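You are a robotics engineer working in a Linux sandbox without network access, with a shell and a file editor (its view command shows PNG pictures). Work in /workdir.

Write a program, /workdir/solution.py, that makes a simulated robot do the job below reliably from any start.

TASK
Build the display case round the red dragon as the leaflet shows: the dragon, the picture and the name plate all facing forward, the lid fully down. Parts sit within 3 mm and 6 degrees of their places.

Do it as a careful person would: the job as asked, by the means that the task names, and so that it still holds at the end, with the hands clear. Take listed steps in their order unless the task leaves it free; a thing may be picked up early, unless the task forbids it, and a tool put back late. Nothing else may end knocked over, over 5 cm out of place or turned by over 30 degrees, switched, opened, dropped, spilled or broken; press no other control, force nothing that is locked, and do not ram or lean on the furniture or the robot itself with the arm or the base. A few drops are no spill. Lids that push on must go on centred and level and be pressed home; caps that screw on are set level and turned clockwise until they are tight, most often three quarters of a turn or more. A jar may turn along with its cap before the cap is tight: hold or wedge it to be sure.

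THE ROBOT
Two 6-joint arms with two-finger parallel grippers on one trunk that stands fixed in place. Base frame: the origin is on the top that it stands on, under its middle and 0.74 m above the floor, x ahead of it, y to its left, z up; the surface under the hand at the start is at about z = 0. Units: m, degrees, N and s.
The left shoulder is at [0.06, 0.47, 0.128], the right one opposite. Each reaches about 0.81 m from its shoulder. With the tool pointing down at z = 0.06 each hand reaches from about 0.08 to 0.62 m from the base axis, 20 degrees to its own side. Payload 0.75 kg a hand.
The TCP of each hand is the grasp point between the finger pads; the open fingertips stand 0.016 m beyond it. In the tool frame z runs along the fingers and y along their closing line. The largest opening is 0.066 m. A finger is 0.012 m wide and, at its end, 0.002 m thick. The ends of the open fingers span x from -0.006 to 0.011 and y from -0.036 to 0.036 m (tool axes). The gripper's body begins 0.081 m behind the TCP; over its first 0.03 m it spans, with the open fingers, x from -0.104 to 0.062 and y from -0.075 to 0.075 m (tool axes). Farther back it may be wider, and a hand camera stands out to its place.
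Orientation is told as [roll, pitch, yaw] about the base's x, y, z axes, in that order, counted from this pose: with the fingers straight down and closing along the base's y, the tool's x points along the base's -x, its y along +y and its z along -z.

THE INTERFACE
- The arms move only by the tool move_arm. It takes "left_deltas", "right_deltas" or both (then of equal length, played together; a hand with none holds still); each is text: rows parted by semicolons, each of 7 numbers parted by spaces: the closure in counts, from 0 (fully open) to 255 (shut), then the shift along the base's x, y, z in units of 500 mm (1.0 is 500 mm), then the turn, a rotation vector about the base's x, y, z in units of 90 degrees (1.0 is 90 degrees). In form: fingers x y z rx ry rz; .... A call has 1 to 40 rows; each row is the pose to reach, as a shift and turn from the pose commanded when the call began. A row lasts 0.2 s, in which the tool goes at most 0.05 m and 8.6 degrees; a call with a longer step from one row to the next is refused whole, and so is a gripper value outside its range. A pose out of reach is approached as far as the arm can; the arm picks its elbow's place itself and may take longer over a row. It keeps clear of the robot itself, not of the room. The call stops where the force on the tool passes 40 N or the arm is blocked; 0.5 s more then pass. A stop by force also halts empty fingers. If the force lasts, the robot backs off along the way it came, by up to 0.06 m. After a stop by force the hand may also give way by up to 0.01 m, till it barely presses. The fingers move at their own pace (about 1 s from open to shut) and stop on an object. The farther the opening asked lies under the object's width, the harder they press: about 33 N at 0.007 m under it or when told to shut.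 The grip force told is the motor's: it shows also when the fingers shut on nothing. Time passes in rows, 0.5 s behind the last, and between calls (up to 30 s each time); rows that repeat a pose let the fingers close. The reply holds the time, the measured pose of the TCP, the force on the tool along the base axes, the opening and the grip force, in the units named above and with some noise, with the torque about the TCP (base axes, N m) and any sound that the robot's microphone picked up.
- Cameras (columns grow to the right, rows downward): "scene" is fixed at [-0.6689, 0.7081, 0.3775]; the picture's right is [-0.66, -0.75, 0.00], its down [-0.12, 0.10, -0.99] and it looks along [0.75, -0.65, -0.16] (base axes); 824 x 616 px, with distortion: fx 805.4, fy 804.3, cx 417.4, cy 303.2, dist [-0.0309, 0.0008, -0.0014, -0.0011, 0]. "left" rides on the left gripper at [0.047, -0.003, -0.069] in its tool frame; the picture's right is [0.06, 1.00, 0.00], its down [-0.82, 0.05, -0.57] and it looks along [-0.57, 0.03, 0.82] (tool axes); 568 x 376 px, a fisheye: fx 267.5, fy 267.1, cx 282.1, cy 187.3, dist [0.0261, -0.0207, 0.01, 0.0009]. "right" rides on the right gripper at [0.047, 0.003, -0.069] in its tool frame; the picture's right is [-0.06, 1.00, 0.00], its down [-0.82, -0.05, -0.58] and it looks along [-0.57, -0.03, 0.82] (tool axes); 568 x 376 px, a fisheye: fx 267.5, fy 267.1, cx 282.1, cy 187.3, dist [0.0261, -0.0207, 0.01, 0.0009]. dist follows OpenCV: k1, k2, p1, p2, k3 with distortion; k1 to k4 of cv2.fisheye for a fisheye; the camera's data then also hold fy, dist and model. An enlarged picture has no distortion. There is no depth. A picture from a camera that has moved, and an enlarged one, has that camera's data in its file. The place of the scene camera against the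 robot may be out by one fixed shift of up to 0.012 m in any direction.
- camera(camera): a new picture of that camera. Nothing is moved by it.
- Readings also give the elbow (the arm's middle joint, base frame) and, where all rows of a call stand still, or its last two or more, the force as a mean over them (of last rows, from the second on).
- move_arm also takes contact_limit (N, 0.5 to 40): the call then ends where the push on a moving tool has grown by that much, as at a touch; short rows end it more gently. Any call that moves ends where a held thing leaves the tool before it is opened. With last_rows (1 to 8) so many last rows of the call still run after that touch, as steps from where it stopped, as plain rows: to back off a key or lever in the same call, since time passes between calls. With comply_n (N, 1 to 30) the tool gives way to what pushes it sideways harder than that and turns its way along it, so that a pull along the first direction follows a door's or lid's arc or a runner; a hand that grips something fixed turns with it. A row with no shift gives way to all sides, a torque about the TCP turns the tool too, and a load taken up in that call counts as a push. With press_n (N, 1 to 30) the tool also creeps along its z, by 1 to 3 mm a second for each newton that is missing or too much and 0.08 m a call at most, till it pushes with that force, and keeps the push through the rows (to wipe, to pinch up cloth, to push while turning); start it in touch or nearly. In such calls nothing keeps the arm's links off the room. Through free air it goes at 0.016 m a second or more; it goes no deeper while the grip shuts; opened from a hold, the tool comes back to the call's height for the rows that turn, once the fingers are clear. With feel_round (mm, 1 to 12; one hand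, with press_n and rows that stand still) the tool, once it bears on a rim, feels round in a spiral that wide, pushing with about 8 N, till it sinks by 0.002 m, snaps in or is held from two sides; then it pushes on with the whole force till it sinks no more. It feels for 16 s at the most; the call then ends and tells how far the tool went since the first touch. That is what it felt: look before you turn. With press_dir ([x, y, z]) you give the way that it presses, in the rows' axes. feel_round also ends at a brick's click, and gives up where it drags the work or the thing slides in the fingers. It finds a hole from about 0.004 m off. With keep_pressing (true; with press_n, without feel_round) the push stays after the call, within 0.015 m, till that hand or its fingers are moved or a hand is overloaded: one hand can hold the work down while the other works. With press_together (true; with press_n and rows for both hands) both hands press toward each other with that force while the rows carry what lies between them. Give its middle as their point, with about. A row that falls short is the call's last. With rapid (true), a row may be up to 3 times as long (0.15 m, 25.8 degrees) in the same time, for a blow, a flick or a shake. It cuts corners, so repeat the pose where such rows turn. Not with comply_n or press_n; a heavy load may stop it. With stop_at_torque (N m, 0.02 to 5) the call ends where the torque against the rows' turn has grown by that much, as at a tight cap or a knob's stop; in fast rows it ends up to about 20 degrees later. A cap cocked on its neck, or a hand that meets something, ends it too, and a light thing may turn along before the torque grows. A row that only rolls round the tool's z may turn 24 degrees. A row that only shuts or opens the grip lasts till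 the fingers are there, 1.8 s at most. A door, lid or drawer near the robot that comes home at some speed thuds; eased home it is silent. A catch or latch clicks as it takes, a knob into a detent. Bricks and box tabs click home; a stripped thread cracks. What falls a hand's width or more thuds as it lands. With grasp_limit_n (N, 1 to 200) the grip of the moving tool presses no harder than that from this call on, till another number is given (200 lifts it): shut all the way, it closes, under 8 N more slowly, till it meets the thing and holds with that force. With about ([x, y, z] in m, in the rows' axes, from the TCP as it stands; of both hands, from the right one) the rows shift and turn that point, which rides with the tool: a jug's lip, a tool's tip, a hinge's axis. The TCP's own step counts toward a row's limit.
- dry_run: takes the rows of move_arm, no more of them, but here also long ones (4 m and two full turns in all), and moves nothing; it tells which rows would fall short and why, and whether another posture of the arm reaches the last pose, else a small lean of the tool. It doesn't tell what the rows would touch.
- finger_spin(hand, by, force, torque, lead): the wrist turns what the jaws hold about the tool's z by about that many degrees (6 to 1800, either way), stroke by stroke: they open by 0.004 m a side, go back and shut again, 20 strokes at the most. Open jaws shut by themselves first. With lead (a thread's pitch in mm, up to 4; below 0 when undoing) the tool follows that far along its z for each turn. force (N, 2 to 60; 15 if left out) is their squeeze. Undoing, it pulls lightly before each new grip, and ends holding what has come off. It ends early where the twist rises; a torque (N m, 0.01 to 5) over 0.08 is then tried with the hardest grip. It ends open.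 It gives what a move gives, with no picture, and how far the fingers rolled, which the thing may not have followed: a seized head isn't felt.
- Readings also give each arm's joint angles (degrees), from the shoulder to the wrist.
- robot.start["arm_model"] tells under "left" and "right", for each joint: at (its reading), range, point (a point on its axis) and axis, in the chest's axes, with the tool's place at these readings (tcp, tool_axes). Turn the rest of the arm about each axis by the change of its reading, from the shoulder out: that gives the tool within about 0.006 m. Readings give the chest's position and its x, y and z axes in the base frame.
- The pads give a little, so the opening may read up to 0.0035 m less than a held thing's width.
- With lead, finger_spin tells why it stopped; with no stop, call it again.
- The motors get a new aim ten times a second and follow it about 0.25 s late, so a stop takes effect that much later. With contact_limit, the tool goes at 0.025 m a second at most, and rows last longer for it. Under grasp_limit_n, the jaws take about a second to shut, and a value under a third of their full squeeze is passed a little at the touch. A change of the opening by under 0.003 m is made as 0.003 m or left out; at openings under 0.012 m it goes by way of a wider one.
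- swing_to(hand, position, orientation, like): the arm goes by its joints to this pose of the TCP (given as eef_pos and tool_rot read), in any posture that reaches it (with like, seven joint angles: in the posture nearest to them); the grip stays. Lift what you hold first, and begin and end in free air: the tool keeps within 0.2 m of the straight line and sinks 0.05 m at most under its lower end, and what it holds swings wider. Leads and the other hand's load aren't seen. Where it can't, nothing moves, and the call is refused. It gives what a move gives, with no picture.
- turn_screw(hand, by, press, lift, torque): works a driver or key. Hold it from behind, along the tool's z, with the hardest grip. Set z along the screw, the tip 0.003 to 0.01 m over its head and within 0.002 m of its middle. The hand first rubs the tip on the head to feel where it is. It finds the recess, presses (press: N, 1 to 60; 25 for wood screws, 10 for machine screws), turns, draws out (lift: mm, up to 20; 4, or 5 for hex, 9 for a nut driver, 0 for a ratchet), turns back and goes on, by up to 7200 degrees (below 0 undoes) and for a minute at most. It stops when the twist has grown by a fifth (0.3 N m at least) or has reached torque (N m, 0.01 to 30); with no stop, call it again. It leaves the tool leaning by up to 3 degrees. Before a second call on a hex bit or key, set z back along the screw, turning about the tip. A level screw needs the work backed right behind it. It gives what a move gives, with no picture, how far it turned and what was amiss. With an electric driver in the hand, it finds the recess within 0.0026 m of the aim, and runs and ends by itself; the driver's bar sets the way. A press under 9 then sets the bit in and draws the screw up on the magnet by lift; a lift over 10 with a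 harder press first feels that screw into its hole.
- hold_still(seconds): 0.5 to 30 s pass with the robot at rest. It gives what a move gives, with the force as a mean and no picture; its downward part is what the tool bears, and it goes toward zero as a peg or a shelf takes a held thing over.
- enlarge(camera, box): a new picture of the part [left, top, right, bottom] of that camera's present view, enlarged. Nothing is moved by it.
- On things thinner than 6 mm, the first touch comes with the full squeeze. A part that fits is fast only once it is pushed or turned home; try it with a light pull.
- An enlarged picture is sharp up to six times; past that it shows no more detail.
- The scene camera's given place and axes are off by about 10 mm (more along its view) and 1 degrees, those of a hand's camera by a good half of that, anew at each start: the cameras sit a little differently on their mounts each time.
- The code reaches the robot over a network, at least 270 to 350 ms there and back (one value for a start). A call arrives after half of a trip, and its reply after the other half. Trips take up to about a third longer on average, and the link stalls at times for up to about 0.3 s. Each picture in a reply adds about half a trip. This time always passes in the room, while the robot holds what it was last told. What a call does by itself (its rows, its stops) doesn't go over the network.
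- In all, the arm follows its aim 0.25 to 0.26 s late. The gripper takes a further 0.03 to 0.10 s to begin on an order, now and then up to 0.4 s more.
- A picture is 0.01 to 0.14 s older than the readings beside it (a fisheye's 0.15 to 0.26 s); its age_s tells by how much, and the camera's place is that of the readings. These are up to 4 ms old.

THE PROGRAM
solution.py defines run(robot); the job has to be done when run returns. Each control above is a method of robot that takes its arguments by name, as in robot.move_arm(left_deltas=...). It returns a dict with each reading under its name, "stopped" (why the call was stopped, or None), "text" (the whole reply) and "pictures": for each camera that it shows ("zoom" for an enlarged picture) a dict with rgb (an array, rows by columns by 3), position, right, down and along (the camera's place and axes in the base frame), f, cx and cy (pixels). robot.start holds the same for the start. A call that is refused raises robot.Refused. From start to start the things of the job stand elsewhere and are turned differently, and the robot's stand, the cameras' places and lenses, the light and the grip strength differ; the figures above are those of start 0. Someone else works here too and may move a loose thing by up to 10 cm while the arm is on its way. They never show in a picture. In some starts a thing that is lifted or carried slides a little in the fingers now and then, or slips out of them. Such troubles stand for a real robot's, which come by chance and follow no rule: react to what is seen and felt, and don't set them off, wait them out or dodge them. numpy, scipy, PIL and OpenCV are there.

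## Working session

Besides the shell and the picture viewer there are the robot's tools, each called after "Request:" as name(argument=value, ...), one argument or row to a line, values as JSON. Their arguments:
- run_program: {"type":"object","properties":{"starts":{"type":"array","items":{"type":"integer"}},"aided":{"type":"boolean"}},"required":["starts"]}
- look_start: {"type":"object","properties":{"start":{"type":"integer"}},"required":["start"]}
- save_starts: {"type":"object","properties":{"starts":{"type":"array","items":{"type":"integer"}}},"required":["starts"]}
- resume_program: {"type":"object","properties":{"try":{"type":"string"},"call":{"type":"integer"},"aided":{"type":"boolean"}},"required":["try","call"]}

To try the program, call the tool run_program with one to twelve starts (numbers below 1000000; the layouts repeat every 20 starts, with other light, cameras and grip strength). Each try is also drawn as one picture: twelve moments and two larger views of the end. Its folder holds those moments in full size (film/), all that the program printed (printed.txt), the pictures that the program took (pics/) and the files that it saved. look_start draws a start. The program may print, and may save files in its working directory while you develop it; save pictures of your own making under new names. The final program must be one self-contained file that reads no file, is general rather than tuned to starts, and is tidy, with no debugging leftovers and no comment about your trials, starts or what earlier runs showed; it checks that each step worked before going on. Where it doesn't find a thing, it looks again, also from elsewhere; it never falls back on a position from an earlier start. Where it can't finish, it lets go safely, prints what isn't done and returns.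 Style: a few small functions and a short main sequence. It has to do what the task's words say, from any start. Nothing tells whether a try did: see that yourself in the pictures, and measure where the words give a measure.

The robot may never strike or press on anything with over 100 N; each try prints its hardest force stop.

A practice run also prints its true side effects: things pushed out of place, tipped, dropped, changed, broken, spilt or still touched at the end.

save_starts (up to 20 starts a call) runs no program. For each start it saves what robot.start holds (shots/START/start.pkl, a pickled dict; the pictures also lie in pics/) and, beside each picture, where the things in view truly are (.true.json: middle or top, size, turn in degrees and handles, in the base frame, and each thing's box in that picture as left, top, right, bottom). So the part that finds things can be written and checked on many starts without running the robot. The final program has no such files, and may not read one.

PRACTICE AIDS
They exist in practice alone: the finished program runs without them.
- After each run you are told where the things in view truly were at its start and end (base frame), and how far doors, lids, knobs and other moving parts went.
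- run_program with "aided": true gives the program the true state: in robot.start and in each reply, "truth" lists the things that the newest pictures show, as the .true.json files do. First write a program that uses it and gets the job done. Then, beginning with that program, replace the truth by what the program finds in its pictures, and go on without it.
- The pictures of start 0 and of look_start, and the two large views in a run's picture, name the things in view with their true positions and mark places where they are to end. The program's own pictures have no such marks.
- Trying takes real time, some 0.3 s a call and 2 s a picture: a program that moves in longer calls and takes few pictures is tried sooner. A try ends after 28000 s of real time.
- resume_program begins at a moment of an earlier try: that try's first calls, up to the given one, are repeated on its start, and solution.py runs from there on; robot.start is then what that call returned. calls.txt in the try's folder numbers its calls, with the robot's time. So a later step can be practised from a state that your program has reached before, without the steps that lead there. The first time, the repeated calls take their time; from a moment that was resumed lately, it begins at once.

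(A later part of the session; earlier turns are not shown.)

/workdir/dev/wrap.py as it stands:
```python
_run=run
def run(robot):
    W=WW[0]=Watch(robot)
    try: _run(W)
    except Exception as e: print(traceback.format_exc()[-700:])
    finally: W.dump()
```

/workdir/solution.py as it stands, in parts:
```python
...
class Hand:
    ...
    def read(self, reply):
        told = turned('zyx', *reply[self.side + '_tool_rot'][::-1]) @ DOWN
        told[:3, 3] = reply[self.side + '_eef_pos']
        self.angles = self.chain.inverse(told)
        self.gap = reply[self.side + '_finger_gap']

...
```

```bash
cd /workdir && cat src/d_fit.py src/e_arm.py
```

```text
# ---------------------------------------------------------------- fitting shapes to pictures

class Shape:
    """Convex solids, each a colour and its corners (mm), with marks along their edges."""

    def __init__(self, solids, spacing):
        self.colours = [colour for colour, _ in solids]
        self.hulls = [ConvexHull(np.array(corners) * MM) for _, corners in solids]
        marks, owners = [], []
        for index, hull in enumerate(self.hulls):
            for (face, k), other in np.ndenumerate(hull.neighbors):
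                normals = hull.equations[[face, other], :3]
                if other > face and normals[0] @ normals[1] < 0.9995:
                    start, end = hull.points[np.delete(hull.simplices[face], k)]
                    count = int(norm(end - start) / (spacing * MM)) + 1
                    marks += [(start + (end - start) * (i + 0.5) / count, end - start, *normals) for i in range(count)]
                    owners += [index] * count
        self.marks, self.owners = np.swapaxes(marks, 0, 1), np.array(owners)
        faceted = np.array([len(hull.vertices) < 70 for hull in self.hulls])[owners]
        self.creases = faceted & ((self.marks[2] * self.marks[3]).sum(-1) < 0.75)

    def hides(self, eye, points):
        """Which points lie behind the shape as seen from the eye, all in the shape's frame."""
        hidden = np.zeros(len(points), bool)
        for hull in self.hulls:
            at_eye, at_points = (spot @ hull.equations[:, :3].T + hull.equations[:, 3] + 1e-5 for spot in (eye, points))
            cross = at_eye / (at_eye - at_points + 1e-12)
            enters = at_eye > at_points
            hidden |= np.where(enters, cross, 0).max(1) < np.where(enters, 1, cross).min(1)
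        return hidden

    def edges(self, view, pose, creases, hiders):
        """The visible marks: their places, the directions across their edges (outward), their solids."""
        points, tangents, *normals = self.marks
        eye = view.pose[None, :3, 3]
        local_eye = carry(inv(pose), eye)[0]
        sight = unit(points - local_eye)
        facing = -(normals * sight).sum(-1)
        seen = facing[0] * facing[1] < 0
        if creases:
            seen |= (facing.min(0) > 0.1) & self.creases
        seen = np.flatnonzero(seen & view.shows(view.project(carry(pose, points)), 4))
        for shape, place in [(self, pose), *hiders]:
            seen = seen[~shape.hides(carry(inv(place), eye)[0], carry(inv(place) @ pose, points[seen]))]
        across = unit(np.cross(sight[seen], tangents[seen]))
        across *= np.sign(((normals[0] + normals[1])[seen] * across).sum(-1, keepdims=True))
        return carry(pose, points[seen]), across @ pose[:3, :3].T, self.owners[seen]


def edge_candidates(view, shape, pose, reach, hiders):
    """For each visible mark: how a small move shifts it, and the offsets and strengths of nearby edges.

    A wide search looks for where the solid's colour ends, a close one for any change of colour.
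    """
    close = reach < 1.3 * MM
    points, across, owners = shape.edges(view, pose, close, hiders + view.hiders)
    if not len(points):
        return np.zeros((0, 6)), np.zeros((0, 3)), np.zeros((0, 3))
    pixels = view.project(points)
    along = unit(view.project(points + 1e-4 * np.cross(across, points - view.pose[:3, 3])) - pixels)
    normal = (view.project(points + 1e-5 * across) - pixels) / 1e-5
    normal -= along * (along * normal).sum(1, keepdims=True)
    density = norm(normal, axis=1, keepdims=True)
    steps = np.arange(-int(reach * np.median(density)) - 4, int(reach * np.median(density)) + 5)
    lines = pixels[:, None] + steps[:, None] * unit(normal)[:, None]
    if close:
        profile = sum(sample(view.rgb, lines + side * along[:, None]) for side in (-3, -1.5, 0, 1.5, 3)) / 5
        slope = norm(ndimage.gaussian_filter1d(profile, 0.9, 1, 1, mode='nearest'), axis=-1)
        slope /= 0.1 * profile.mean((1, 2))[:, None] + 2
    else:
        profiles = {colour: sample(view.likeness(colour), lines) for colour in set(shape.colours)}
        profile = np.array([profiles[shape.colours[owner]][k] for k, owner in enumerate(owners)])
        slope = -ndimage.gaussian_filter1d(profile, 2, 1, 1, mode='nearest') / 0.08
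    before, middle, after = slope[:, :-2], slope[:, 1:-1], slope[:, 2:]
    strength = np.maximum(middle, 0) ** 2 * (middle > before) * (middle >= after)
    place = steps[1:-1] + np.clip((after - before) / np.maximum(4 * middle - 2 * before - 2 * after, 1e-6), -1, 1)
    best = np.argsort(-strength, axis=1)[:, :3]
    place, strength = (np.take_along_axis(values, best, 1) for values in (place, strength))
    return np.hstack([across, np.cross(points - pose[:3, 3], across)]), place / density, strength / (1 + strength)


def fit(shape, guess, views, reaches, doubt, hiders=()):
    """The pose near the guess at which the shape's edges match the views, and the share that do.

    Reaches (mm) are the search widths, round by round; doubt is the guess's covariance.
    """
    pose, stiffness = guess, inv(doubt)
    for reach in np.array(reaches) * MM:
        found = [edge_candidates(view, shape, pose, reach, list(hiders)) for view in views]
        slopes, places, strengths = (np.vstack(values) for values in zip(*found))
        step, away = np.zeros(6), offset(pose, guess)
        for width in reach * np.array([0.6, 0.45, 0.35, 0.25, 0.2, 0.2]):
            weights = strengths * np.exp(-0.5 * ((places - (slopes @ step)[:, None]) / width) ** 2)
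            weights /= weights.sum(1, keepdims=True) + 0.2
            pull = stiffness * (2 * width) ** 2
            step = np.linalg.solve(slopes.T * weights.sum(1) @ slopes + pull,
                                   slopes.T @ (weights * places).sum(1) - pull @ away)
        pose = nudged(pose, step)
    hits = (np.minimum(3 * strengths, 1) * np.exp(-0.5 * ((places - (slopes @ step)[:, None]) / (0.25 * MM)) ** 2)).max(1)
    return pose, hits.sum() / (len(hits) + 8)


def best_fit(shape, guesses, *rest):
    return max((fit(shape, guess, *rest) for guess in guesses), key=lambda found: found[1])


def spread(shift, turn, frame=np.eye(4)):
    """A pose's covariance from its doubts (mm, degrees) along a frame's axes."""
    scales = np.r_[np.broadcast_to(shift, 3) * MM, np.broadcast_to(turn, 3) * DEG]
    root = np.kron(np.eye(2), frame[:3, :3]) * scales
    return root @ root.T


def cuboid(xs, ys, zs):
    return np.array(list(itertools.product(xs, ys, zs)))


def lathe(profile, sides=16):
    """Corners of a solid of revolution with this profile of (radius, height)."""
    angles = np.arange(sides) * 2 * np.pi / sides
    return np.array([(radius * np.sin(a), radius * np.cos(a), z) for radius, z in profile for a in angles])


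def egg(middle, radii):
    return lathe([(np.sin(a), np.cos(a)) for a in np.linspace(0, np.pi, 9)], 10) * radii + middle


def finger_pair(solids, gap):
    return Shape([('dark', np.add(corners, (0, gap / MM / 2, 0)) * (1, side, 1))
                  for corners in solids for side in (1, -1)], 1 if len(solids) == 1 else 50)


FINGERTIP = [[(x, y, 15.5) for x in (8.4, -1.5) for y in (-0.1, 2)] + [(15.2, 16.2, -18), (-21.5, 5.45, -40)]]
FINGER_BULK = [[(x, y, 16.3) for x in (9.2, -2.3) for y in (-0.7, 3)]
               + [(x, y, -30) for x in (18.5, -19) for y in (3.8, 22.5)],
               [(x, y, -15) for x in (15, -12) for y in (3, 16)]
               + [(x, y, z) for x in (22, -30) for y, z in ((4, -35), (36, -28), (44, -45), (5, -70), (44, -70))]]


# ---------------------------------------------------------------- the arms

JOINTS = [0, 1, 3, 4, 5, 6]
FRICTION = np.array([0.22, 0.55, 0.5, 0.07, 0.14, 0.28]) * DEG
SAG = np.array([0, 3.2, 1.7, 7, 3, 0]) * DEG
FULL_GAP = 66 * MM


class Chain:
    """Kinematics of one arm in the robot's base frame; joint angles may be stacked."""

    def __init__(self, model, chest):
        self.points = np.array(model['point'])[JOINTS] + chest
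        self.axes = unit(np.array(model['axis'])[JOINTS])
        self.limits = np.radians(model['range'])[JOINTS]
        self.tool = rigid(np.add(model['tcp'], chest),
                          Rotation.from_matrix(np.transpose(model['tool_axes'])).as_rotvec())
        links = self.links(-np.radians(model['at'])[JOINTS])
        self.points = carry(links, self.points[:, None])[:, 0]
        self.axes = np.einsum('nij,nj->ni', links[:, :3, :3], self.axes)
        self.tool = links[-1] @ self.tool

    def links(self, angles):
        moves = rigid(self.points, angles[..., None] * self.axes) @ rigid(-self.points)
        for k in range(1, 6):
            moves[..., k, :, :] = moves[..., k - 1, :, :] @ moves[..., k, :, :]
        return moves

    def forward(self, angles):
        return self.links(angles)[..., -1, :, :] @ self.tool

    def levers(self, angles):
        """The lever arm of the hand's weight about each joint."""
        links = self.links(angles)
        weight = carry(links[..., -1, :, :] @ self.tool, np.array([[0, 0, -0.12]]))
        axes = np.einsum('...nij,nj->...ni', links[..., :3, :3], self.axes)
        return np.cross(weight - carry(links, self.points[:, None])[..., 0, :], axes)[..., 2]

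    def inverse(self, poses):
        """Joint angles, elbow up; a pose out of reach gets an elbow angle beyond its limit."""
        def angle(k, old, new):
            axis = self.axes[k]
            return np.arctan2(np.cross(old, new) @ axis, (old * new).sum(-1) - (old @ axis) * (new @ axis))

        def wrist_now():
            return carry(self.links(angles)[..., 2, :, :], self.points[4:5])[..., 0, :] - self.points[1]

        moves = poses @ inv(self.tool)
        wrist = carry(moves, self.points[4:5])[..., 0, :] - self.points[1]
        upper, fore = self.points[2] - self.points[1], self.points[4] - self.points[2]
        cosine = ((wrist ** 2).sum(-1) - upper @ upper - fore @ fore) / (2 * norm(upper) * norm(fore))
        angles = np.zeros(poses.shape[:-2] + (6,))
        angles[..., 2] = np.arccos(np.clip(cosine, -1, 1)) - angle(2, upper, fore)
        ahead = np.cross(self.axes[1], (0, 0, 1))
        in_plane = ahead * norm(wrist[..., :2], axis=-1, keepdims=True) + wrist * (0, 0, 1)
        angles[..., 1] = angle(1, wrist_now(), in_plane)
        angles[..., 0] = angle(0, ahead, wrist)
        rest = (inv(self.links(angles)[..., 2, :, :]) @ moves)[..., :3, :3]
        roll = self.axes[3] * np.sign(self.axes[3] @ self.axes[5])
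        angles[..., 4] = np.arccos(np.clip(rest @ self.axes[5] @ roll, -1, 1))
        angles[..., 3] = angle(3, np.cross(self.axes[4], self.axes[5]), rest @ self.axes[5])
        rest = (inv(self.links(angles)[..., 4, :, :]) @ moves)[..., :3, :3]
        angles[..., 5] = angle(5, self.axes[4], rest @ self.axes[4])
        return angles

    def slack(self, angles):
        """How far the joints are from their limits, a straight elbow and a straight wrist."""
        low = np.maximum(self.limits[:, 0], np.radians([-175, -104, 30, -120, 12, -175]))
        return np.minimum(angles - low, self.limits[:, 1] - angles).min(-1) - 3 * DEG


class Calibration:
    """Where a hand truly is: errors of the base, the joints' zeros, their flex and the gripper's seat."""
    SPREAD = np.r_[[30 * MM] * 3, [1 * DEG] * 3, [3 * DEG] * 6, [1.5 * DEG] * 6, [0.7 * MM] * 3, [0.3 * DEG] * 3]

    def __init__(self, chain):
        self.chain, self.base, self.errors, self.fixes = chain, np.eye(4), np.zeros(24), []

    def ends(self, errors):
        return self.base @ rigid(errors[:3], errors[3:6]), rigid(errors[18:21], errors[21:])

    def tool(self, angles, errors=None):
        errors = self.errors if errors is None else errors
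        stand, seat = self.ends(errors)
        return stand @ self.chain.forward(angles + errors[6:12] + errors[12:18] * self.chain.levers(angles)) @ seat

    def angles(self, poses):
        stand, seat = self.ends(self.errors)
        bent = self.chain.inverse(inv(stand) @ poses @ inv(seat))
        return bent - self.errors[6:12] - self.errors[12:18] * self.chain.levers(bent - self.errors[6:12])

    def add(self, angles, eye, camera, information):
        """Refit to one more located camera pose; fixes from like postures count most."""
        self.fixes.append((angles, camera, inv(information.T @ information)))
        postures, cameras, spreads = map(np.array, zip(*self.fixes))
        distance = 0.1 + np.minimum(norm(postures - angles, axis=1) * 3, 1)
        distance[:-1] += 0.2
        spreads = spreads + distance[:, None, None] ** 2 * np.diag(np.repeat([0.4 * MM, 0.1 * DEG], 3) ** 2)
        whiten = inv(np.linalg.cholesky(spreads))

        def misfit(errors):
            miss = offset(self.tool(postures, errors) @ eye, cameras)
            return np.r_[(whiten @ miss[..., None]).ravel(), errors / self.SPREAD]

        for _ in range(3):
            now = misfit(self.errors)
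            slopes = np.array([misfit(self.errors + step) - now for step in np.eye(24) * 1e-5]).T / 1e-5
            self.errors = self.errors - np.linalg.lstsq(slopes, now, rcond=None)[0]


class Hand:
    """One arm with its gripper and camera, steered by true poses in the mat's frame."""

    def __init__(self, robot, side):
        self.robot, self.side = robot, side
        self.chain = Chain(robot.start['arm_model'][side], np.array(robot.start['chest position']))
        self.read(robot.start)
        at_start = self.chain.forward(np.radians(robot.start['arm_model'][side]['at'])[JOINTS])
        self.model = Calibration(self.chain)
        self.lens = robot.start['pictures'][side]
        self.eye = self.told_eye = inv(at_start) @ camera_pose(self.lens)
        self.opening, self.load, self.hold = FULL_GAP, None, None
        self.forget_command()

    def read(self, reply):
        told = turned('zyx', *reply[self.side + '_tool_rot'][::-1]) @ DOWN
        told[:3, 3] = reply[self.side + '_eef_pos']
        self.angles = self.chain.inverse(told)
        self.gap = reply[self.side + '_finger_gap']

    def forget_command(self):
        self.drift, self.aimed = np.zeros(6), self.pose
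        self.command = self.aim(self.angles)

    def aim(self, angles):
        """The pose to command so that the soft, sticking joints come to rest at these angles."""
        return self.chain.forward(angles + FRICTION * self.drift - SAG * self.chain.levers(angles))

    @property
    def pose(self):
        return self.model.tool(self.angles)

    @property
    def shoulder(self):
        return carry(self.model.base, self.chain.points)[1]

    def balls(self):
        own = hand_balls(max(self.gap, self.opening))
        return own if self.load is None else np.vstack([own, self.load.balls(self.hold)])

    def correct(self, miss):
        """Make up for a miss in later commands."""
        self.command = nudged(self.command, miss * (1 if norm(miss[:3]) > 2 * MM else 0.6))

    def play(self, path):
        """Move through joint angles, one row each."""
        aims = []
        for before, angles in zip([self.angles, *path], path):
            self.drift = np.clip(self.drift + (angles - before) / (0.05 * DEG), -1, 1)
            aims.append(self.aim(angles))
        for first in range(0, len(aims), 40):
            self.send(np.array(aims[first:first + 40]))
        self.aimed = self.model.tool(path[-1])
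        if norm(offset(self.pose, self.aimed)[:3]) > 20 * MM:
            self.forget_command()
            raise Failed(f'the {self.side} arm fell short')

    def send(self, aims, **options):
        closure = 255 * (1 - self.opening / FULL_GAP)
        rows = offset(aims, self.command) / np.repeat([0.5, 90 * DEG], 3)
        text = '; '.join(' '.join([f'{closure:.0f}'] + [f'{value:.6f}' for value in row]) for row in rows)
        reply = self.robot.move_arm(**{self.side + '_deltas': text}, **options)
        self.read(reply)
        self.command = aims[-1]
        if reply['stopped']:
            self.forget_command()
            raise Failed(f'the {self.side} arm was stopped: {reply["stopped"]}')

    def fingers(self, opening, force=200):
        self.opening = opening
        self.send(self.command[None], grasp_limit_n=force)

    def between(self, start, end, step):
        """Joint angles from start to end, in steps that move the tool no farther than given."""
        shares = np.linspace(0, 1, 9)[:, None]
        poses = self.chain.forward(start + shares * (end - start))
        moves = offset(poses[1:], poses[:-1]) * 8
        count = int(max(norm(moves[:, :3], axis=1).max() / step, norm(moves[:, 3:], axis=1).max() / (6.5 * DEG))) + 1
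        return list(np.linspace(start, end, count + 1)[1:])

    def straight(self, start, end, step):
        """Joint angles along a straight line between two poses."""
        move = offset(end, start)
        count = int(max(norm(move[:3]) / step, norm(move[3:]) / (6 * DEG))) + 1
        path = self.model.angles(nudged(start, np.linspace(0, move, count + 1)[1:]))
        if self.chain.slack(path).min() < -2.5 * DEG:
            raise Failed(f'the {self.side} arm cannot reach that far')
        return list(path)

    def slide(self, goal):
        self.play(self.straight(self.pose, goal, 8 * MM))

    def heading(self, start, end):
        return self.model.angles(end) - self.model.angles(start)

    def approach(self, goal, heading):
        """Come to a goal close by with every joint moving along a heading, so that its friction is known."""
        end = self.model.angles(goal)
        start = end - np.sign(heading) * np.maximum(abs(heading), 0.15 * DEG + 0.8 * FRICTION)
        self.play([*self.between(self.angles, start, 15 * MM), *np.linspace(start, end, 4)])

    def settle(self, goal, heading):
        """Approach a goal in free air until the hand gets there."""
        for _ in range(3):
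            self.approach(goal, heading)
            miss = offset(self.pose, goal)
            self.correct(miss)
            if norm(miss[:3]) < 1.5 * MM:
                return

    def creep(self, end):
        """Carry on along the last heading; gives the miss at the end."""
        self.send(self.aim(np.array(self.straight(self.aimed, end, 5 * MM))))
        self.aimed = end
        return offset(self.pose, end)

    def look(self, box=NEAR_VIEW):
        picture = self.robot.enlarge(camera=self.side, box=[int(edge) for edge in box])['pictures']['zoom']
        self.angles = self.chain.inverse(camera_pose(picture) @ inv(self.told_eye))
        return View(picture, self.pose @ self.eye, [(finger_pair(FINGER_BULK, self.gap), self.pose)])

    def look_at(self, point, radius):
        """An enlarged view of a ball round a point."""
        x, y, z = carry(inv(self.pose @ self.eye), point[None])[0]
        middle = unit(np.array([x, y])) * np.arctan2(np.hypot(x, y), z) * self.lens['f']
        half = np.clip(self.lens['f'] * radius / norm((x, y, z)), 45, 140) * np.array([1, 0.66])
        middle = np.clip(middle + (self.lens['cx'], self.lens['cy']), half, self.lens['rgb'].shape[1::-1] - half)
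        return self.look((*(middle - half), *(middle + half)))

    def fix(self, box=NEAR_VIEW):
        """Look, and calibrate on the mat's grid if it shows; view.located tells whether it did."""
        view = self.look(box)
        try:
            view.pose, information = locate_camera(view, (2.5 if len(self.model.fixes) > 2 else 8.75) * DEG)
            self.model.add(self.angles, self.eye, view.pose, information)
            view.pose, view.located = self.pose @ self.eye, True
        except Failed:
            view.located = False
        return view
```

```bash
cd /workdir && cat src/f_plan.py src/g_parts.py
```

```text
# ---------------------------------------------------------------- getting about

class Bench:
    """Both hands and what is known of the plinth and the parts."""

    def __init__(self, robot, plinth, parts):
        self.hands, self.plinth, self.parts = [Hand(robot, 'left'), Hand(robot, 'right')], plinth, parts

    def known(self, *without):
        return [thing for thing in (self.plinth, *self.parts) if thing.pose is not None and thing not in without]

    def ground(self):
        return GROUND + ([] if self.plinth.pose is None else [block(*self.plinth.box, self.plinth.pose)])

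    def blocks(self, hand, without=None):
        """What stands on the ground."""
        return sum((thing.blocks() for thing in self.known(without)), [LEAFLET, *RACKS, *robot_blocks(hand.model.base)])

    def hiders(self, *without):
        return [(thing.shape, thing.pose) for thing in self.known(*without) if thing.colour]

    def other(self, hand):
        return self.hands[hand is self.hands[0]]


def detours(hand, start, goal, level):
    """A lattice of poses round the joints' straight way: along it, toward the shoulder and upward."""
    spine = hand.model.tool(np.array([start] + hand.between(start, hand.model.angles(goal), 20 * MM)))
    if level:
        ups = unit(np.linspace(spine[0, 2, :3], spine[-1, 2, :3], len(spine)))
        ups = np.einsum('nij,nj->ni', spine[:, :3, :3], ups)
        turn = unit(np.cross(ups, (0, 0, 1))) * np.arccos(np.clip(ups[:, 2:], -1, 1))
        spine = nudged(spine, np.hstack([0 * turn, turn]))
    inward = unit((hand.shoulder - spine[:, :3, 3]) * (1, 1, 0))[:, None, None]
    shifts = inward * np.arange(-3, 9)[:, None, None] + np.outer(np.arange(-1, 11), (0, 0, 1))
    return rigid(20 * MM * shifts) @ spine[:, None, None], (0, 3, 1), (len(spine) - 1, 3, 1)


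def cheapest_way(angles, toll, first, last):
    """The joint angles along the cheapest way through a lattice with a toll on each node, if any."""
    nodes = np.pad(np.arange(toll.size).reshape(toll.shape), 1, 'edge')
    onward = np.lib.stride_tricks.sliding_window_view(nodes, (3, 3, 3)).ravel()
    here, onward = np.unique([np.arange(toll.size).repeat(27), onward], axis=1)
    first, last = (np.ravel_multi_index(node, toll.shape) for node in (first, last))
    angles, toll = angles.reshape(-1, 6), toll.ravel()
    length = norm(angles[onward] - angles[here], axis=1) + 1e-4
    price = length * (toll[here] + toll[onward])
    usable = np.isfinite(price) & (length < 30 * DEG)
    graph = sparse.csr_matrix((price[usable], (here[usable], onward[usable])), (toll.size, toll.size))
    before, way = csgraph.dijkstra(graph, indices=first, return_predecessors=True)[1], [last]
    while before[way[-1]] >= 0:
        way.append(before[way[-1]])
    return angles[way[::-1]] if way[-1] == first else None


def free_way(bench, hand, start, goal, balls, load=None):
    """Joint angles that bring a hand's balls from start to a pose without touching anything, if any."""
    blocks = bench.ground() + bench.blocks(hand, load)
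    poses, first, last = detours(hand, start, goal, load is not None)
    ends = np.array([poses[first], poses[last]])
    end_room = clearance(ends, balls, blocks)

    def spare(poses, margin):
        away = norm(poses[..., None, :2, 3] - ends[:, :2, 3], axis=-1)
        room = clearance(poses, balls, blocks)
        return np.where(room > np.minimum((end_room - 3 * MM + 0.1 * away).min(-1), margin), room, -np.inf)

    angles = hand.model.angles(poses)
    reachable = hand.chain.slack(angles) > -2 * DEG
    reachable[first] = True
    toll, poses = np.full(reachable.shape, np.inf), poses[reachable]
    low = np.clip(-clearance(poses, balls, [LOOSE_THINGS]) / (30 * MM), 0, 2)
    toll[reachable] = 1 + low + (np.minimum(spare(poses, 8 * MM) - 30 * MM, 0) / (7 * MM)) ** 2
    way = cheapest_way(angles, toll, first, last)
    if way is not None and np.isfinite(spare(hand.model.tool(np.linspace(way[:-1], way[1:], 4)), 4 * MM)).all():
        return [step for a, b in zip(way, way[1:]) for step in hand.between(a, b, 38 * MM)]
    return None


def travel(bench, hand, goal):
    way = free_way(bench, hand, hand.angles, goal, hand.balls(), hand.load)
    if way is None:
        raise Failed(f'the {hand.side} arm has no free way')
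    hand.play(way)


def park(bench, hand):
    """Move a hand out to its own side."""
    goal = hand.model.tool(np.radians([5, -22, 102, 0, 100, 5]))
    if norm(goal[:3, 3] - hand.pose[:3, 3]) > 30 * MM:
        travel(bench, hand, goal)


def find_fingers(hand, views):
    """Find the camera's true place on the gripper from the fingertips in its pictures."""
    for view in views:
        view.pose, view.hiders = np.eye(4), []
    guesses = inv(hand.told_eye) @ rigid([(-0.7 * z * MM, y * MM, z * MM) for y in (-4, 4) for z in (-9, 0, 9)])
    tool, match = best_fit(finger_pair(FINGERTIP, hand.gap), guesses, views,
                           (14, 8, 4, 2, 1.2, 0.8, 0.5, 0.4), spread(5, 0.6))
    if match < 0.5:
        raise Failed('the fingertips are unclear')
    hand.eye = inv(tool)


def calibrate(hand):
    """Tie a hand's fingers to its camera and its camera to the mat, from high above the table."""
    inward = 1 if hand.side == 'right' else -1
    views = [hand.look(), hand.look(WIDE_VIEW)]
    for x, y in ((0.27, 0.17), (0.33, 0.2), (0.2, 0.15), (0.28, 0.32)):
        above = hand.chain.inverse(rigid((x, -inward * y, 0.26)) @ DOWN)
        hand.play(hand.between(hand.angles, above, 35 * MM))
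        try:
            whole, near = hand.look((0, 0, *hand.lens['rgb'].shape[1::-1])), hand.look()
            views += [near, hand.look(WIDE_VIEW)]
            whole.pose, information = locate_camera(near, 8.75 * DEG)
            camera = rigid(-np.round(mat_middle(whole) / (5 * GRID)) * 5 * GRID) @ whole.pose
            find_fingers(hand, views)
        except Failed:
            continue
        hand.model.base = rigid((camera - hand.pose @ hand.eye)[:3, 3] * (1, 1, 0))
        hand.model.add(hand.angles, hand.eye, camera, information)
        return
    raise Failed(f'the {hand.side} camera could not be calibrated')


def view_from(bench, hand, point, distance, slant=0, bearing=None):
    """Put the hand's camera at about this distance from a point, off the vertical by slant (degrees)."""
    eye = hand.eye
    sight = unit(eye[:3, :3] @ (0, -0.62, 1))
    grid = np.array(list(itertools.product((1, 1.15, 1.35), (slant, slant + 12, abs(slant - 12), slant + 25),
                                           range(0, 360, 20), range(0, 360, 20))), float)
    scale, lean, side, yaw = grid.T
    flat = np.stack([-np.sin(side * DEG), np.cos(side * DEG), 0 * side], -1)
    poses = rigid(point, flat * lean[:, None] * DEG) @ rigid(turn=np.outer(yaw * DEG, (0, 0, 1))) @ DOWN
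    poses = poses @ rigid(-eye[:3, 3] - np.outer(distance * scale, sight))
    angles = hand.model.angles(poses)
    cost = 3 * scale + abs(lean - slant) / 15 + 0.4 * norm(angles - hand.angles, axis=1)
    if bearing is not None:
        cost += 3 * (1 - np.cos((side - bearing) * DEG))
    usable = np.flatnonzero(hand.chain.slack(angles) > 2 * DEG)
    usable = usable[clearance(poses[usable], hand.balls(), [LOOSE_THINGS]) > -15 * MM]
    usable = usable[clearance(poses[usable], hand.balls(), bench.blocks(hand)) > 20 * MM]
    for k in usable[np.argsort(cost[usable])][:60:6]:
        way = free_way(bench, hand, hand.angles, poses[k], hand.balls())
        if way is not None:
            hand.play(way)
            return hand.fix()
    raise Failed(f'the {hand.side} camera cannot look there')


# ---------------------------------------------------------------- the parts

TIP = np.array([3.45, 0, 15]) * MM
SIGHT = unit(TIP - (0.047, 0, -0.069))


def pinches(width, point, azimuths, leans, cost=0, depth=0):
    """Grips with the fingertips this deep past a point (mm), leaning about their closing line."""
    return [(rigid(np.multiply(point, MM)) @ turned('zyz', azimuth, lean, flip) @ DOWN @ rigid((0, 0, depth * MM) - TIP),
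             width * MM, cost + abs(lean) / 25) for azimuth in azimuths for lean in leans for flip in (0, 180)]


def rings(*radii):
    """Shifts (mm) to try at a seat's mouth, from its middle outward."""
    return [(0, 0)] * 3 + [(radius * np.cos(angle), radius * np.sin(angle))
                           for k, radius in enumerate(radii) for angle in (np.array([0, 180, 90, 270]) + 45 * k) * DEG]


class Plinth:
    name, colour, mark, box = 'plinth', 'red', (10, 0, 36), ((-82, -64, 8), (74, 64, 38))
    posts = [((3.5 + x, y - 6.5, 38), (16.5 + x, y + 6.5, 138)) for x in (-49, 49) for y in (-49, 49)]
    shape = Shape([('grey', cuboid(*np.transpose(box))), ('red', lathe([(21.4, 38), (21.4, 38.02)], 48) + (10, 0, 0)),
                   ('dark', cuboid((-69.8, -62.2), (-28.3, 28.3), (38, 38.02)))]
                  + [('brass', cuboid(*np.transpose(post))) for post in posts], 3)
    stances = [turned('z', yaw) for yaw in range(-60, 61, 8)]
    pose, distance = np.eye(4), 0.26

    def blocks(self):
        return [block(*post, self.pose) for post in self.posts]


class Part:
    """A piece of the kit.

    It is found by its colour, whose middle lies at its mark, and by its shape in one of its stances.
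    It has grips, rests on which it can be set down, and places on the plinth, into which it goes by its seat.
    """
    pose, views, view, distance = None, [], NEAR_VIEW, 0.2
    rests, stand, search = [np.eye(4)], 0, rings(0.4, 0.6, 0.9, 1.3)

    def blocks(self):
        return [block(*self.box, self.pose)]

    def balls(self, pose):
        low, high = np.array(self.box) * MM
        radius = (high - low).min() / 2
        centres = cuboid(*(np.unique(np.linspace(a + radius, b - radius, int((b - a) / (15 * MM)) + 2).round(6))
                           for a, b in zip(low, high)))
        return np.c_[carry(pose, centres), np.full(len(centres), radius)]

    def sits_on(self, plinth):
        misses = offset(self.pose, plinth.pose @ self.places)
        return ((norm(misses[:, :3], axis=1) < 1.8 * MM) & (norm(misses[:, 3:], axis=1) < 4 * DEG)).any()


class Dragon(Part):
    name, colour, mark, box = 'dragon', 'red', (-1.5, 0, 35), ((-22, -23, 0), (23, 23, 81))
    shape = Shape([('dark', lathe([(20.2, 0), (20.9, 0.7), (20.9, 3.2)])), ('red', egg((2.1, 0, 24.1), (16.6, 13.2, 18.6))),
                   ('red', egg((-10, 0, 66), (12.1, 7.7, 6.5))), ('red', lathe([(6.1, 33), (6.1, 60.5)], 6) - (5.9, 0, 0))]
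                  + [('white', solid * (1, side, 1)) for side in (1, -1) for solid in (
                      egg((8.7, 14.3, 48.4), (2.3, 7.8, 16.6)),
                      np.vstack([lathe([(1.4, 0)], 6) + end for end in ((-3.6, 3.2, 70.5), (0.9, 5.4, 79.6))]))], 1.5)
    stances = [turned('zyz', yaw, *lying) for yaw in range(0, 360, 30)
               for lying in ((0, 0), (97, 0), (97, 90), (97, 180), (97, 270))]
    grips = (pinches(12, (-7, 0, 48), [0], range(-100, 1, 5))
             + pinches(30, (2, 0, 24), range(0, 360, 20), range(50, 131, 20), 2, 4))
    seat = 4 * MM
    places = [rigid((CASE_X, 0, DECK - seat))]


class Plate(Part):
    name, colour, mark, box = 'name plate', 'brass', (0, 0, 12), ((-3.5, -28, 0), (3.5, 28, 24))
    shape = Shape([('brass', cuboid(*np.transpose(box)))], 1.2)
    stances = [turned('zy', yaw, lean) for yaw in range(0, 180, 20) for lean in (-45, 0, 45, 90)]
    grips = (sum((pinches(7, (0, y, 12), [90], range(-180, 180, 10), abs(y) / 12, 3) for y in (-16, -8, 0, 8, 16)), [])
             + sum((pinches(56, (0, 0, z), [0], range(-180, 180, 10), z / 4 - 2, 1) for z in (11.5, 14.5)), [])
             + [(rigid((0, 0, 12 * MM)) @ turned('x', 90) @ pose, width, 6) for pose, width, _ in
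                pinches(24, (0, 0, 0), [0], range(-180, 180, 15), 0, 1)])
    # The camera should see a face of the held plate.
    grips = [(pose, width, cost + 4 * (abs(pose[0, :3] @ SIGHT) < 0.3)) for pose, width, cost in grips]
    rests = [np.eye(4)] + [rigid((0, 0, 3.5 * MM)) @ turned('y', lean) for lean in (-90, 90)]
    seat = 7 * MM
    places = [rigid((-66 * MM, 0, DECK - seat))]


class Lid(Part):
    name, colour, mark, box = 'lid', 'brass', (0, 0, 31), ((-62, -62, 0), (62, 62, 15))
    shape = Shape([('wood', np.vstack([cuboid((-half, half), (-half, half), [z]) for half, z in ((62, 0), (62, 12), (59, 15))])),
                   ('brass', lathe([(11, 21), (11, 31), (9, 33)]))], 2.5)
    stances = [turned('z', yaw) for yaw in range(0, 90, 15)]
    grips = pinches(22, (0, 0, 24), range(0, 360, 15), range(0, 51, 10), 0, 5)
    seat, view, search = 8 * MM, WIDE_VIEW, rings(0.8, 1.3, 2)
    places = rigid((CASE_X, 0, POST_TOP - seat), np.outer(range(4), (0, 0, 90 * DEG)))


class Pane(Part):
    colour, box = None, ((-1.5, -47.5, 0), (1.5, 47.5, 99))
    shape = Shape([(colour, cuboid(*np.transpose(box)))], 50)
    grips = sum((pinches(3, (0, y, 99 - depth), [90], range(-55, 56, 5), abs(y) / 12 + abs(depth - 30) / 10)
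                 for y in (-24, -12, 0, 12, 24) for depth in (22, 30, 38)), [])
    rests, stand, seat = [], 24 * MM, POST_TOP - DECK
    search = rings(1.2, 2.2)[1:] + [(0, side * y) for y in (3, 4.5, 6) for side in (1, -1)]

    def __init__(self, name, rack, side):
        self.name, self.pose = name, rigid((rack * MM, 185 * MM, MAT_TOP)) @ turned('y', -1)
        groove = rigid((CASE_X, 0, DECK)) @ turned('z', side) @ rigid((GROOVE, 0, 0))
        self.places = [groove] if side == 0 else [groove, groove @ turned('z', 180)]


def kit():
    """The parts in the leaflet's order."""
    return [Dragon(), Plate(), Pane('backdrop', 90, 0), Pane('left pane', 30, 90), Pane('front pane', -30, 180),
            Pane('right pane', -90, -90), Lid()]
```

```bash
cd /workdir && cat src/h_find.py src/i_grasp.py
```

```text
# ---------------------------------------------------------------- finding the parts

LOOKOUTS = np.array([(-70, -200), (-130, 0), (20, -330), (-180, -300), (-140, 170), (20, 0), (20, 300)]) * MM
CLOSE, FINE, GOOD_MATCH = (1.2, 1.2, 0.7, 0.5, 0.4), (3, 2, 1.2, 0.7, 0.5, 0.4), 0.36
FLAT = spread((3, 3, 0.01), (0.01, 0.01, 3))


def bearing(vector):
    return np.arctan2(vector[1], vector[0]) / DEG


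def hand_near(bench, spot):
    """The hand on a spot's side, with the other one out of its way."""
    hand = min(bench.hands, key=lambda hand: norm(hand.shoulder - spot) + 0.2 * norm(hand.pose[:3, 3] - spot))
    park(bench, bench.other(hand))
    return hand


def patches(bench, part, view, near):
    """Spots, level with a point and the nearest first, that show the part's colour and no known thing."""
    mask = cv2.morphologyEx((view.likeness(part.colour) > 0.5).astype(np.uint8), cv2.MORPH_OPEN, np.ones((3, 3)))
    _, _, stats, middles = cv2.connectedComponentsWithStats(mask)
    spots, eye = view.on_level(middles[1:], near[2]), view.pose[:3, 3]
    sizes = np.sqrt(stats[1:, cv2.CC_STAT_AREA]) * ((spots - eye) @ view.pose[:3, 2]) / view.focal
    spots = spots[(sizes > 9 * MM) & (sizes < 70 * MM) & (unit(eye - spots)[:, 2] > 0.6)]
    known = sum((thing.blocks() for thing in bench.known(part) if thing.colour), [LEAFLET])
    spots = [spot for spot in spots if clearance(np.eye(4), np.linspace((*spot, 0), (*eye, 0), 60), known) > 2 * MM]
    return sorted(spots, key=lambda spot: norm(spot - near))


def recognise(part, views, spots, hiders):
    """The pose and match of a part whose colour shows at these spots in two views."""
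    if part.pose is not None:
        fits = [fit(part.shape, part.pose, views, reaches, spread(4, 6), hiders) for reaches in (CLOSE, FINE)]
        pose, match = max(fits, key=lambda found: found[1])
        if match > GOOD_MATCH + 0.08:
            return pose, match
    sights = [unit(spot - view.pose[:3, 3]) for view, spot in zip(views, spots)]
    across = [1.002 * np.eye(3) - np.outer(sight, sight) for sight in sights]
    mark = np.linalg.solve(sum(across), sum(matrix @ spot for matrix, spot in zip(across, spots)))
    guesses = rigid(mark) @ part.stances @ rigid(np.multiply(part.mark, -MM))
    rough = sorted((fit(part.shape, guess, views, (10, 5), spread(10, 15), hiders) for guess in guesses),
                   key=lambda found: -found[1])
    return best_fit(part.shape, [pose for pose, _ in rough[:6]], views, (5, *FINE), spread(10, 15), hiders)


def level_out(part, hiders):
    """Let a part stand flat on the table or the mat if the pictures agree."""
    for level in (0, MAT_TOP):
        if tilt(part.pose) < 4 * DEG and abs(part.pose[2, 3] - level) < 3 * MM:
            flat = rigid((*part.pose[:2, 3], level)) @ turned('z', bearing(part.pose[:3, 0]))
            flat, match = fit(part.shape, flat, part.views, CLOSE, FLAT, hiders)
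            if match > 0.85 * fit(part.shape, part.pose, part.views, CLOSE, FLAT, hiders)[1]:
                part.pose = flat


def shows_lettering(view, pose):
    """Whether the plate's front bears strokes in its upper half and none in its lower."""
    strokes = []
    for height in (15.7, 8.3):
        z, y = np.mgrid[height - 2:height + 2:0.2, -23:23:0.2] * MM
        band = sample(view.rgb, view.project(carry(pose, np.stack([np.full_like(y, -3.5 * MM), y, z], -1))))
        ripple = ndimage.gaussian_filter1d(np.sqrt(band.mean(0)), 3, 0, 2, mode='nearest', truncate=6)
        strokes.append(np.percentile(norm(ripple, axis=1), 65))
    return unit(pose[:3, 3] - view.pose[:3, 3]) @ pose[:3, 0] > 0.15 and strokes[0] > 2.5 * strokes[1]


def read_plate(bench, hand, plate, views):
    """Look at the plate's faces, and turn its pose so that the lettering is upright and in front."""
    middle = rigid((0, 0, 12 * MM))
    flips = [middle @ turned('zx', yaw, roll) @ inv(middle) for yaw in (0, 180) for roll in (0, 180)]
    spot, front = (plate.pose @ middle)[:3, 3], -plate.pose[:3, 0]
    lying = abs(front[2]) > 0.7
    for slant, face in [(0, front)] if lying else itertools.product((30, 42), (front, -front)):
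        view_from(bench, hand, spot, 0.2, slant, bearing(face))
        views.append(hand.look_at(spot, 55 * MM))
        plate.pose = fit(plate.shape, plate.pose, views, (5, *FINE), spread(5, 8), bench.hiders(plate))[0]
        for pose in plate.pose @ flips:
            if shows_lettering(views[-1], pose):
                plate.pose = pose
                return
    if not lying:
        raise Failed('the name plate shows no lettering')
    # Face down, it can be read only once it is stood up; a toppled plate's foot tends to be its higher edge.
    plate.pose = max(plate.pose @ flips, key=lambda pose: pose[2, 0] - pose[2, 2])


def inspect(bench, part, spot):
    """Look at a spot from two sides; if the part is there, note its pose."""
    hand, views, spots = hand_near(bench, spot), [], [spot]
    for side in (-60, 60):
        views.append(view_from(bench, hand, spots[-1], part.distance, 22, bearing(hand.shoulder - spot) + side))
        spots.append((patches(bench, part, views[-1], spots[-1]) + spots[-1:])[0])
    pose, match = recognise(part, views, spots[1:], bench.hiders(part))
    if match < GOOD_MATCH:
        return False
    part.pose, part.views = pose, views
    if isinstance(part, Plate):
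        read_plate(bench, hand, part, views)
    level_out(part, bench.hiders(part))
    return True


def likely_spots(bench, part):
    """Where the part was last, then wherever its colour shows from one lookout after another."""
    height = MAT_TOP + part.mark[2] * MM
    lookouts = list(LOOKOUTS)
    if part.pose is not None:
        yield carry(part.pose, np.multiply([part.mark], MM))[0]
        lookouts.insert(0, part.pose[:2, 3])
        part.pose = None
    for lookout in lookouts:
        spot = np.array([*lookout, height])
        with contextlib.suppress(Failed):
            hand = hand_near(bench, spot)
            view_from(bench, hand, spot, 0.28)
            yield from patches(bench, part, hand.look(WIDE_VIEW), spot)[:3]


def locate(bench, part):
    for spot in likely_spots(bench, part):
        with contextlib.suppress(Failed):
            if inspect(bench, part, spot):
                return
    raise Failed(f'the {part.name} was not found')


# ---------------------------------------------------------------- choosing a grip

HOVER, BACK_OFF = 24 * MM, rigid((0, 0, -45 * MM))


def opening_for(width):
    return min(width + 18 * MM, FULL_GAP)


def fitting_grips(part):
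    """The part's grips in which the open hand keeps off the rest of it: poses, widths and costs."""
    def room(pose, width):
        balls = hand_balls(opening_for(width) - 6 * MM)
        centres = np.c_[carry(pose, balls[:, :3]), np.ones(len(balls))]
        return min(((centres @ hull.equations.T).max(1) - balls[:, 3]).min() for hull in part.shape.hulls)

    return map(np.array, zip(*(grip for grip in part.grips if room(*grip[:2]) > 1 * MM)))


def grip_costs(bench, part, grips, widths, pose, lift):
    """How awkward each grip is for each hand with the part at a pose, and lifted from there."""
    costs = np.full((2, len(grips)), np.inf)
    tools = np.array([pose @ grips, pose @ grips @ BACK_OFF, raised(pose @ grips, lift)])
    for cost, hand in zip(costs, bench.hands):
        slack, blocks = hand.chain.slack(hand.model.angles(tools)).min(0) / DEG, bench.blocks(hand, part)
        for width in np.unique(widths[slack > 0]):
            some, balls = (widths == width) & (slack > 0), hand_balls(opening_for(width))
            room = np.minimum(clearance(tools[:, some], balls, blocks) / MM,
                              clearance(tools[:, some], balls, bench.ground()) / MM * 3 + 5).min(0)
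            cost[some] = np.where(room > 2.5, np.maximum(10 - room, 0) ** 2 / 10, np.inf)
        cost += np.maximum(10 - slack, 0) ** 2 / 40
    return costs


def stopovers(bench, part):
    """Poses on free patches of the mat, at which a part can be gripped anew."""
    spots = rigid(cuboid((-115, -105, -50, 0, 50), range(-260, 120, 20), [8]) * MM)
    turns = [turned('z', yaw) @ rest for yaw in range(0, 360, 30) for rest in part.rests]
    poses = np.array([spot @ turn for spot in spots for turn in turns]).reshape(-1, 4, 4)
    balls = part.balls(np.eye(4))
    on_mat = (abs(carry(poses, balls[:, :3])[..., :2]) + balls[:, 3:] < MAT_HALF).all((1, 2))
    poses = poses[on_mat & (clearance(poses, balls, bench.ground()[2:] + bench.blocks(bench.hands[0], part)) > 9 * MM)]
    return list(np.random.permutation(poses)[:250])


def next_moves(bench, part):
    """Moves (hand, grip, width, goal) that bring a part nearer to its place, the best first."""
    grips, widths, effort = fitting_grips(part)
    here = grip_costs(bench, part, grips, widths, part.pose, part.stand + HOVER) + effort
    poses = list(bench.plinth.pose @ part.places)
    costs = [grip_costs(bench, part, grips, widths, goal, part.seat + HOVER) for goal in poses]
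    if np.min(here + costs) > 10:
        poses += stopovers(bench, part)
        costs += [grip_costs(bench, part, grips, widths, pose, HOVER) for pose in poses[len(costs):]]
    costs, ahead = np.array(costs), np.where(np.arange(len(poses)) < len(part.places), 0, np.inf)
    for _ in range(3):
        held = (costs + ahead[:, None, None]).min(0) + effort
        ahead = np.minimum(ahead, (costs + held).min((1, 2)) + 6)
    totals = here + costs + ahead[:, None, None]
    for best in np.argsort(totals, axis=None)[:min(np.isfinite(totals).sum(), 30)]:
        pose, hand, grip = np.unravel_index(best, totals.shape)
        yield bench.hands[hand], grips[grip], widths[grip], poses[pose], part.seat * (pose < len(part.places))


def choose_move(bench, part):
    """The best move that has a free way."""
    for hand, grip, width, goal, seat in next_moves(bench, part):
        start = hand.model.angles(raised(part.pose @ grip, part.stand + HOVER))
        balls = np.vstack([hand_balls(width), part.balls(inv(grip))])
        if free_way(bench, hand, start, raised(goal @ grip, seat + HOVER), balls, part) is not None:
            return hand, grip, width, goal, seat
    raise Failed(f'no hand can move the {part.name} from where it is')
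```

```bash
cd /workdir && cat src/j_handle.py src/k_main.py; cat dev/build.sh; cat dev/hooks.py
```

```text
# ---------------------------------------------------------------- picking and placing

def look_again(bench, hand, part):
    """Calibrate where the hand stands, and make sure that the part is still where it was."""
    view, hiders = hand.fix(part.view), bench.hiders(part)
    if part.colour:
        if fit(part.shape, part.pose, [view], FINE, spread(1.5, 2), hiders)[1] < GOOD_MATCH:
            raise Failed(f'the {part.name} is no longer where it was')
        part.pose = fit(part.shape, part.pose, [*part.views, view], FINE, spread(1.5, 2), hiders)[0]


def check_hold(bench, hand):
    """Calibrate where the hand stands, and see whether its load has slid or swung in the fingers."""
    part = hand.load
    if hand.gap < 0.8 * MM:
        hand.load = None
        raise Failed(f'the {part.name} is not in the fingers')
    view = hand.fix(part.view)
    if part.colour:
        tips, held = hand.pose @ rigid(TIP), hand.pose @ hand.hold
        known = [spread((3, 0.3, 3), (1, 5, 1), hand.pose), bench.hiders(part)]
        fits = [fit(part.shape, held, [view], reaches, *known) for reaches in (CLOSE, FINE)]
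        guesses = [raised(tips @ turned('y', swing) @ inv(tips) @ held, -slip * MM)
                   for slip in (0, 3.5, 7, 10.5, 14) for swing in (-12, 0, 12)]
        fits += [best_fit(part.shape, guesses, [view], reaches, *known) for reaches in (CLOSE, FINE)]
        pose, match = max(fits, key=lambda found: found[1] - 0.01 * norm(offset(found[0], held)[:3]) / MM)
        if match < GOOD_MATCH:
            raise Failed(f'the {part.name} sits askew in the fingers')
        hand.hold = inv(hand.pose) @ pose
    return view


def pick(bench, hand, part, grip, width):
    park(bench, bench.other(hand))
    hand.opening = opening_for(width)
    travel(bench, hand, part.pose @ grip @ BACK_OFF)
    look_again(bench, hand, part)
    near = grip @ rigid((0, 0, -25 * MM))
    hand.settle(part.pose @ near, hand.heading(part.pose @ near, part.pose @ grip) / 3)
    look_again(bench, hand, part)
    hand.creep(part.pose @ grip)
    look_again(bench, hand, part)
    hand.fingers(0)
    # The fingers centre the part and square it to themselves; the rest of the miss stays.
    tips = rigid(TIP)
    miss = offset(inv(hand.pose) @ part.pose @ grip @ tips, tips) * (1, 0, 1, 0, 1, 0)
    hand.load, hand.hold = part, nudged(tips, miss) @ inv(grip @ tips)
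    hand.slide(raised(hand.pose, part.stand + HOVER))
    check_hold(bench, hand)


def track_plinth(bench, hand, view):
    """Refit the plinth beside the held part, in one picture; gives the move since it was last seen."""
    plinth, before = bench.plinth, bench.plinth.pose
    hiders = [(hand.load.shape, hand.pose @ hand.hold), *bench.hiders(plinth, hand.load)]
    pose, match = fit(plinth.shape, before, [view], CLOSE, FLAT, hiders)
    if match > GOOD_MATCH:
        plinth.pose = pose
    return plinth.pose @ inv(before)


def lower(hand, goal, bottom, step):
    """Lower the load step by step to a height above a goal, or until it bears on something; gives its height."""
    aim = raised(goal, offset(hand.aimed @ hand.hold, goal)[2]) @ inv(hand.hold)
    misses = [offset(hand.pose, hand.aimed)]
    while offset(hand.pose @ hand.hold, goal)[2] > bottom:
        aim = raised(aim, -step)
        misses.append(hand.creep(aim))
        lag = misses[-1][2] - np.array(misses)[:, 2]
        if lag[-3:].max() > 3.2 * MM or lag[-6:].max() > 5 * MM:
            hand.correct(misses[-3:][0])
            break
    return offset(hand.pose @ hand.hold, goal)[2]


def enter(bench, hand, goal, seat, heading):
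    """Feel for the mouth of a seat; gives the goal shifted to where the load went in."""
    part = hand.load
    top, inside = seat + (9 * MM if part.colour else HOVER - 4 * MM), max(seat - 5 * MM, 1.5 * MM)
    for shift in part.search:
        shift = rigid(np.array([*shift, 0]) * MM)
        hand.approach(raised(goal @ shift, top) @ inv(hand.hold), heading)
        view = check_hold(bench, hand)
        if isinstance(part, (Dragon, Plate)):
            goal = track_plinth(bench, hand, view) @ goal
        height = lower(hand, goal @ shift, inside, 2.7 * MM)
        if height <= inside:
            return goal @ shift
        if not part.colour:
            top = min(height + 9 * MM, seat + HOVER)
    raise Failed(f'the {part.name} does not go in')


def put(bench, hand, goal, seat):
    part = hand.load
    travel(bench, hand, raised(goal, seat + HOVER) @ inv(hand.hold))
    check_hold(bench, hand)
    at_mouth = raised(goal, seat) @ inv(hand.hold)
    heading = hand.heading(raised(at_mouth, 8 * MM), at_mouth)
    hand.settle(raised(at_mouth, HOVER - 4 * MM), heading)
    if seat:
        goal = enter(bench, hand, goal, seat, heading)
    else:
        check_hold(bench, hand)
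    if seat > 2 * HOVER:
        hand.play(hand.straight(hand.aimed, raised(goal, HOVER) @ inv(hand.hold), 6 * MM))
    lower(hand, goal, 0.3 * MM, 3.5 * MM)
    part.pose = goal
    release(hand)


def release(hand):
    hand.load = None
    hand.fingers(min(hand.gap + 12 * MM, FULL_GAP))
    hand.slide(hand.pose @ BACK_OFF)


# ---------------------------------------------------------------- the job

def let_go(bench):
    """Empty the hands: a held part goes back to where it was taken from."""
    for hand in bench.hands:
        if hand.load is not None:
            with contextlib.suppress(Failed):
                check_hold(bench, hand)
                put(bench, hand, hand.load.pose, hand.load.stand)
        if hand.opening == 0:
            with contextlib.suppress(Failed):
                release(hand)


def install(bench, part):
    """Move a part, by way of stopovers if need be, until it is found to be in its place."""
    for _ in range(8):
        hand, grip, width, goal, seat = choose_move(bench, part)
        try:
            pick(bench, hand, part, grip, width)
            put(bench, hand, goal, seat)
        except Failed as trouble:
            print(f'Trying again: {trouble}.')
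            let_go(bench)
        if part.colour:
            locate(bench, part)
        if not isinstance(part, Lid):
            locate(bench, bench.plinth)
        if part.sits_on(bench.plinth):
            return
    raise Failed(f'the {part.name} would not go into its place')


def run(robot):
    bench = Bench(robot, Plinth(), kit())
    left = list(bench.parts)
    try:
        for hand in bench.hands:
            calibrate(hand)
        for thing in (bench.plinth, *bench.parts):
            if thing.colour:
                locate(bench, thing)
        for part in bench.parts:
            install(bench, part)
            left.remove(part)
        print('The display case is built.')
    except Failed as trouble:
        print(f'Stopped: {trouble}. Not in place: {", ".join(part.name for part in left)}.')
    for hand in bench.hands:
        with contextlib.suppress(Failed):
            park(bench, hand)
cd /workdir; cat src/*.py dev/watch.py dev/hooks.py dev/wrap.py > solution.py
import warnings;warnings.simplefilter('ignore',UserWarning)
import time,traceback
LOG=open('log.txt','w')
def log(*a): print(*a,file=LOG,flush=True)
WW=[None];LASTFIT=[None]
_fit,_best=fit,best_fit
def fit(shape,*a):
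    r=_fit(shape,*a);LASTFIT[0]=(shape,*r);return r
def best_fit(shape,*a):
    r=_best(shape,*a);LASTFIT[0]=(shape,*r);return r
_look=Hand.look
LOOKS=[]
def look(h,box=NEAR_VIEW):
    v=_look(h,box);WW[0].own(h,v,TAG[-1]);WW[0].rec[-1]['rgb']=cv2.imencode('.jpg',WW[0].rec[-1]['rgb'],[1,97])[1];LOOKS[:]=[v];return v
Hand.look=look
_fix=Hand.fix
def fix(h,*a):
    p=h.pose;v=_fix(h,*a);WW[0].rec[-1].update(pose=v.pose,located=v.located,tool=h.pose);v.jump=offset(h.pose,p)/U6;LOOKS[:]=[v];return v
Hand.fix=fix
TAG=['']
def P6(p): return np.r_[p[:3,3]/MM,Rotation.from_matrix(p[:3,:3]).as_euler('xyz',degrees=True)].round(1)
def hook(name,after=None):
    f=globals()[name]
    def g(*a,**k):
        TAG.append(name)
        try: r=f(*a,**k)
        except Exception as e: log(' '*len(TAG),name,'RAISED',repr(e)[:200],'call',WW[0].n,'v',len(WW[0].rec)-1);raise
        finally: TAG.pop()
        log(' '*len(TAG),name,f'c{WW[0].n} v{len(WW[0].rec)-1}',*(after(r,*a) if after else ()));return r
    globals()[name]=g
def note(part,pose): WW[0].rec[-1].update(part=part.name,ppose=pose)
_max=max
def max(*a,**k):
    r=_max(*a,**k)
    if TAG[-1]=='check_hold' and isinstance(r,tuple) and isinstance(a[0],list): LASTFIT[0]=(None,*r)
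    return r
def m(): return f'm{LASTFIT[0][2]:.2f}' if LASTFIT[0] else ''
def lv(): return f"loc{int(LOOKS[0].located)} j{norm(LOOKS[0].jump[:3]):.1f}" if hasattr(LOOKS[0],'jump') else ''
hook('inspect',lambda r,b,p,s:(p.name,r,(s/MM).round(),m(),P6(LASTFIT[0][1]),note(p,LASTFIT[0][1]) or ''))
hook('locate',lambda r,b,p:(p.name,P6(p.pose)))
hook('look_again',lambda r,b,h,p:(lv(),m(),P6(p.pose),note(p,p.pose) or ''))
hook('check_hold',lambda r,b,h:(lv(),m(),'at',P6(h.pose@h.hold),'tip',(carry(inv(h.hold),TIP[None])[0]/MM).round(1),'gap',round(h.gap/MM,1),note(h.load,h.pose@h.hold) or ''))
hook('choose_move',lambda r,b,p:(p.name,r[0].side,P6(r[1]@rigid(TIP)@DOWN),r[2],P6(r[3]),r[4]))
STEPS=[];_creep=Hand.creep
def creep(h,a):
    r=_creep(h,a)
    if h.load: STEPS.append(h.pose@h.hold)
    return r
Hand.creep=creep
def steps(aim):
    o=' '.join('%.1f,%.1f,%.1f@%.1f'%tuple((offset(p,aim)/U6)[[0,1,5,2]]) for p in STEPS[-4:]);STEPS.clear();return o
hook('lower',lambda r,h,aim,*a:(steps(aim),))
hook('track_plinth',lambda r,b,*a:(m(),P6(b.plinth.pose)[[0,1,5]]))
hook('travel',lambda r,b,h,g:((offset(h.pose,g)[:3]/MM).round(),))
for _n in ('pick','put','enter','calibrate'): hook(_n)
```

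```bash
cd /workdir && sh dev/build.sh && python3 -c "import ast;ast.parse(open('solution.py').read())" && echo ok
```

```text
ok
```

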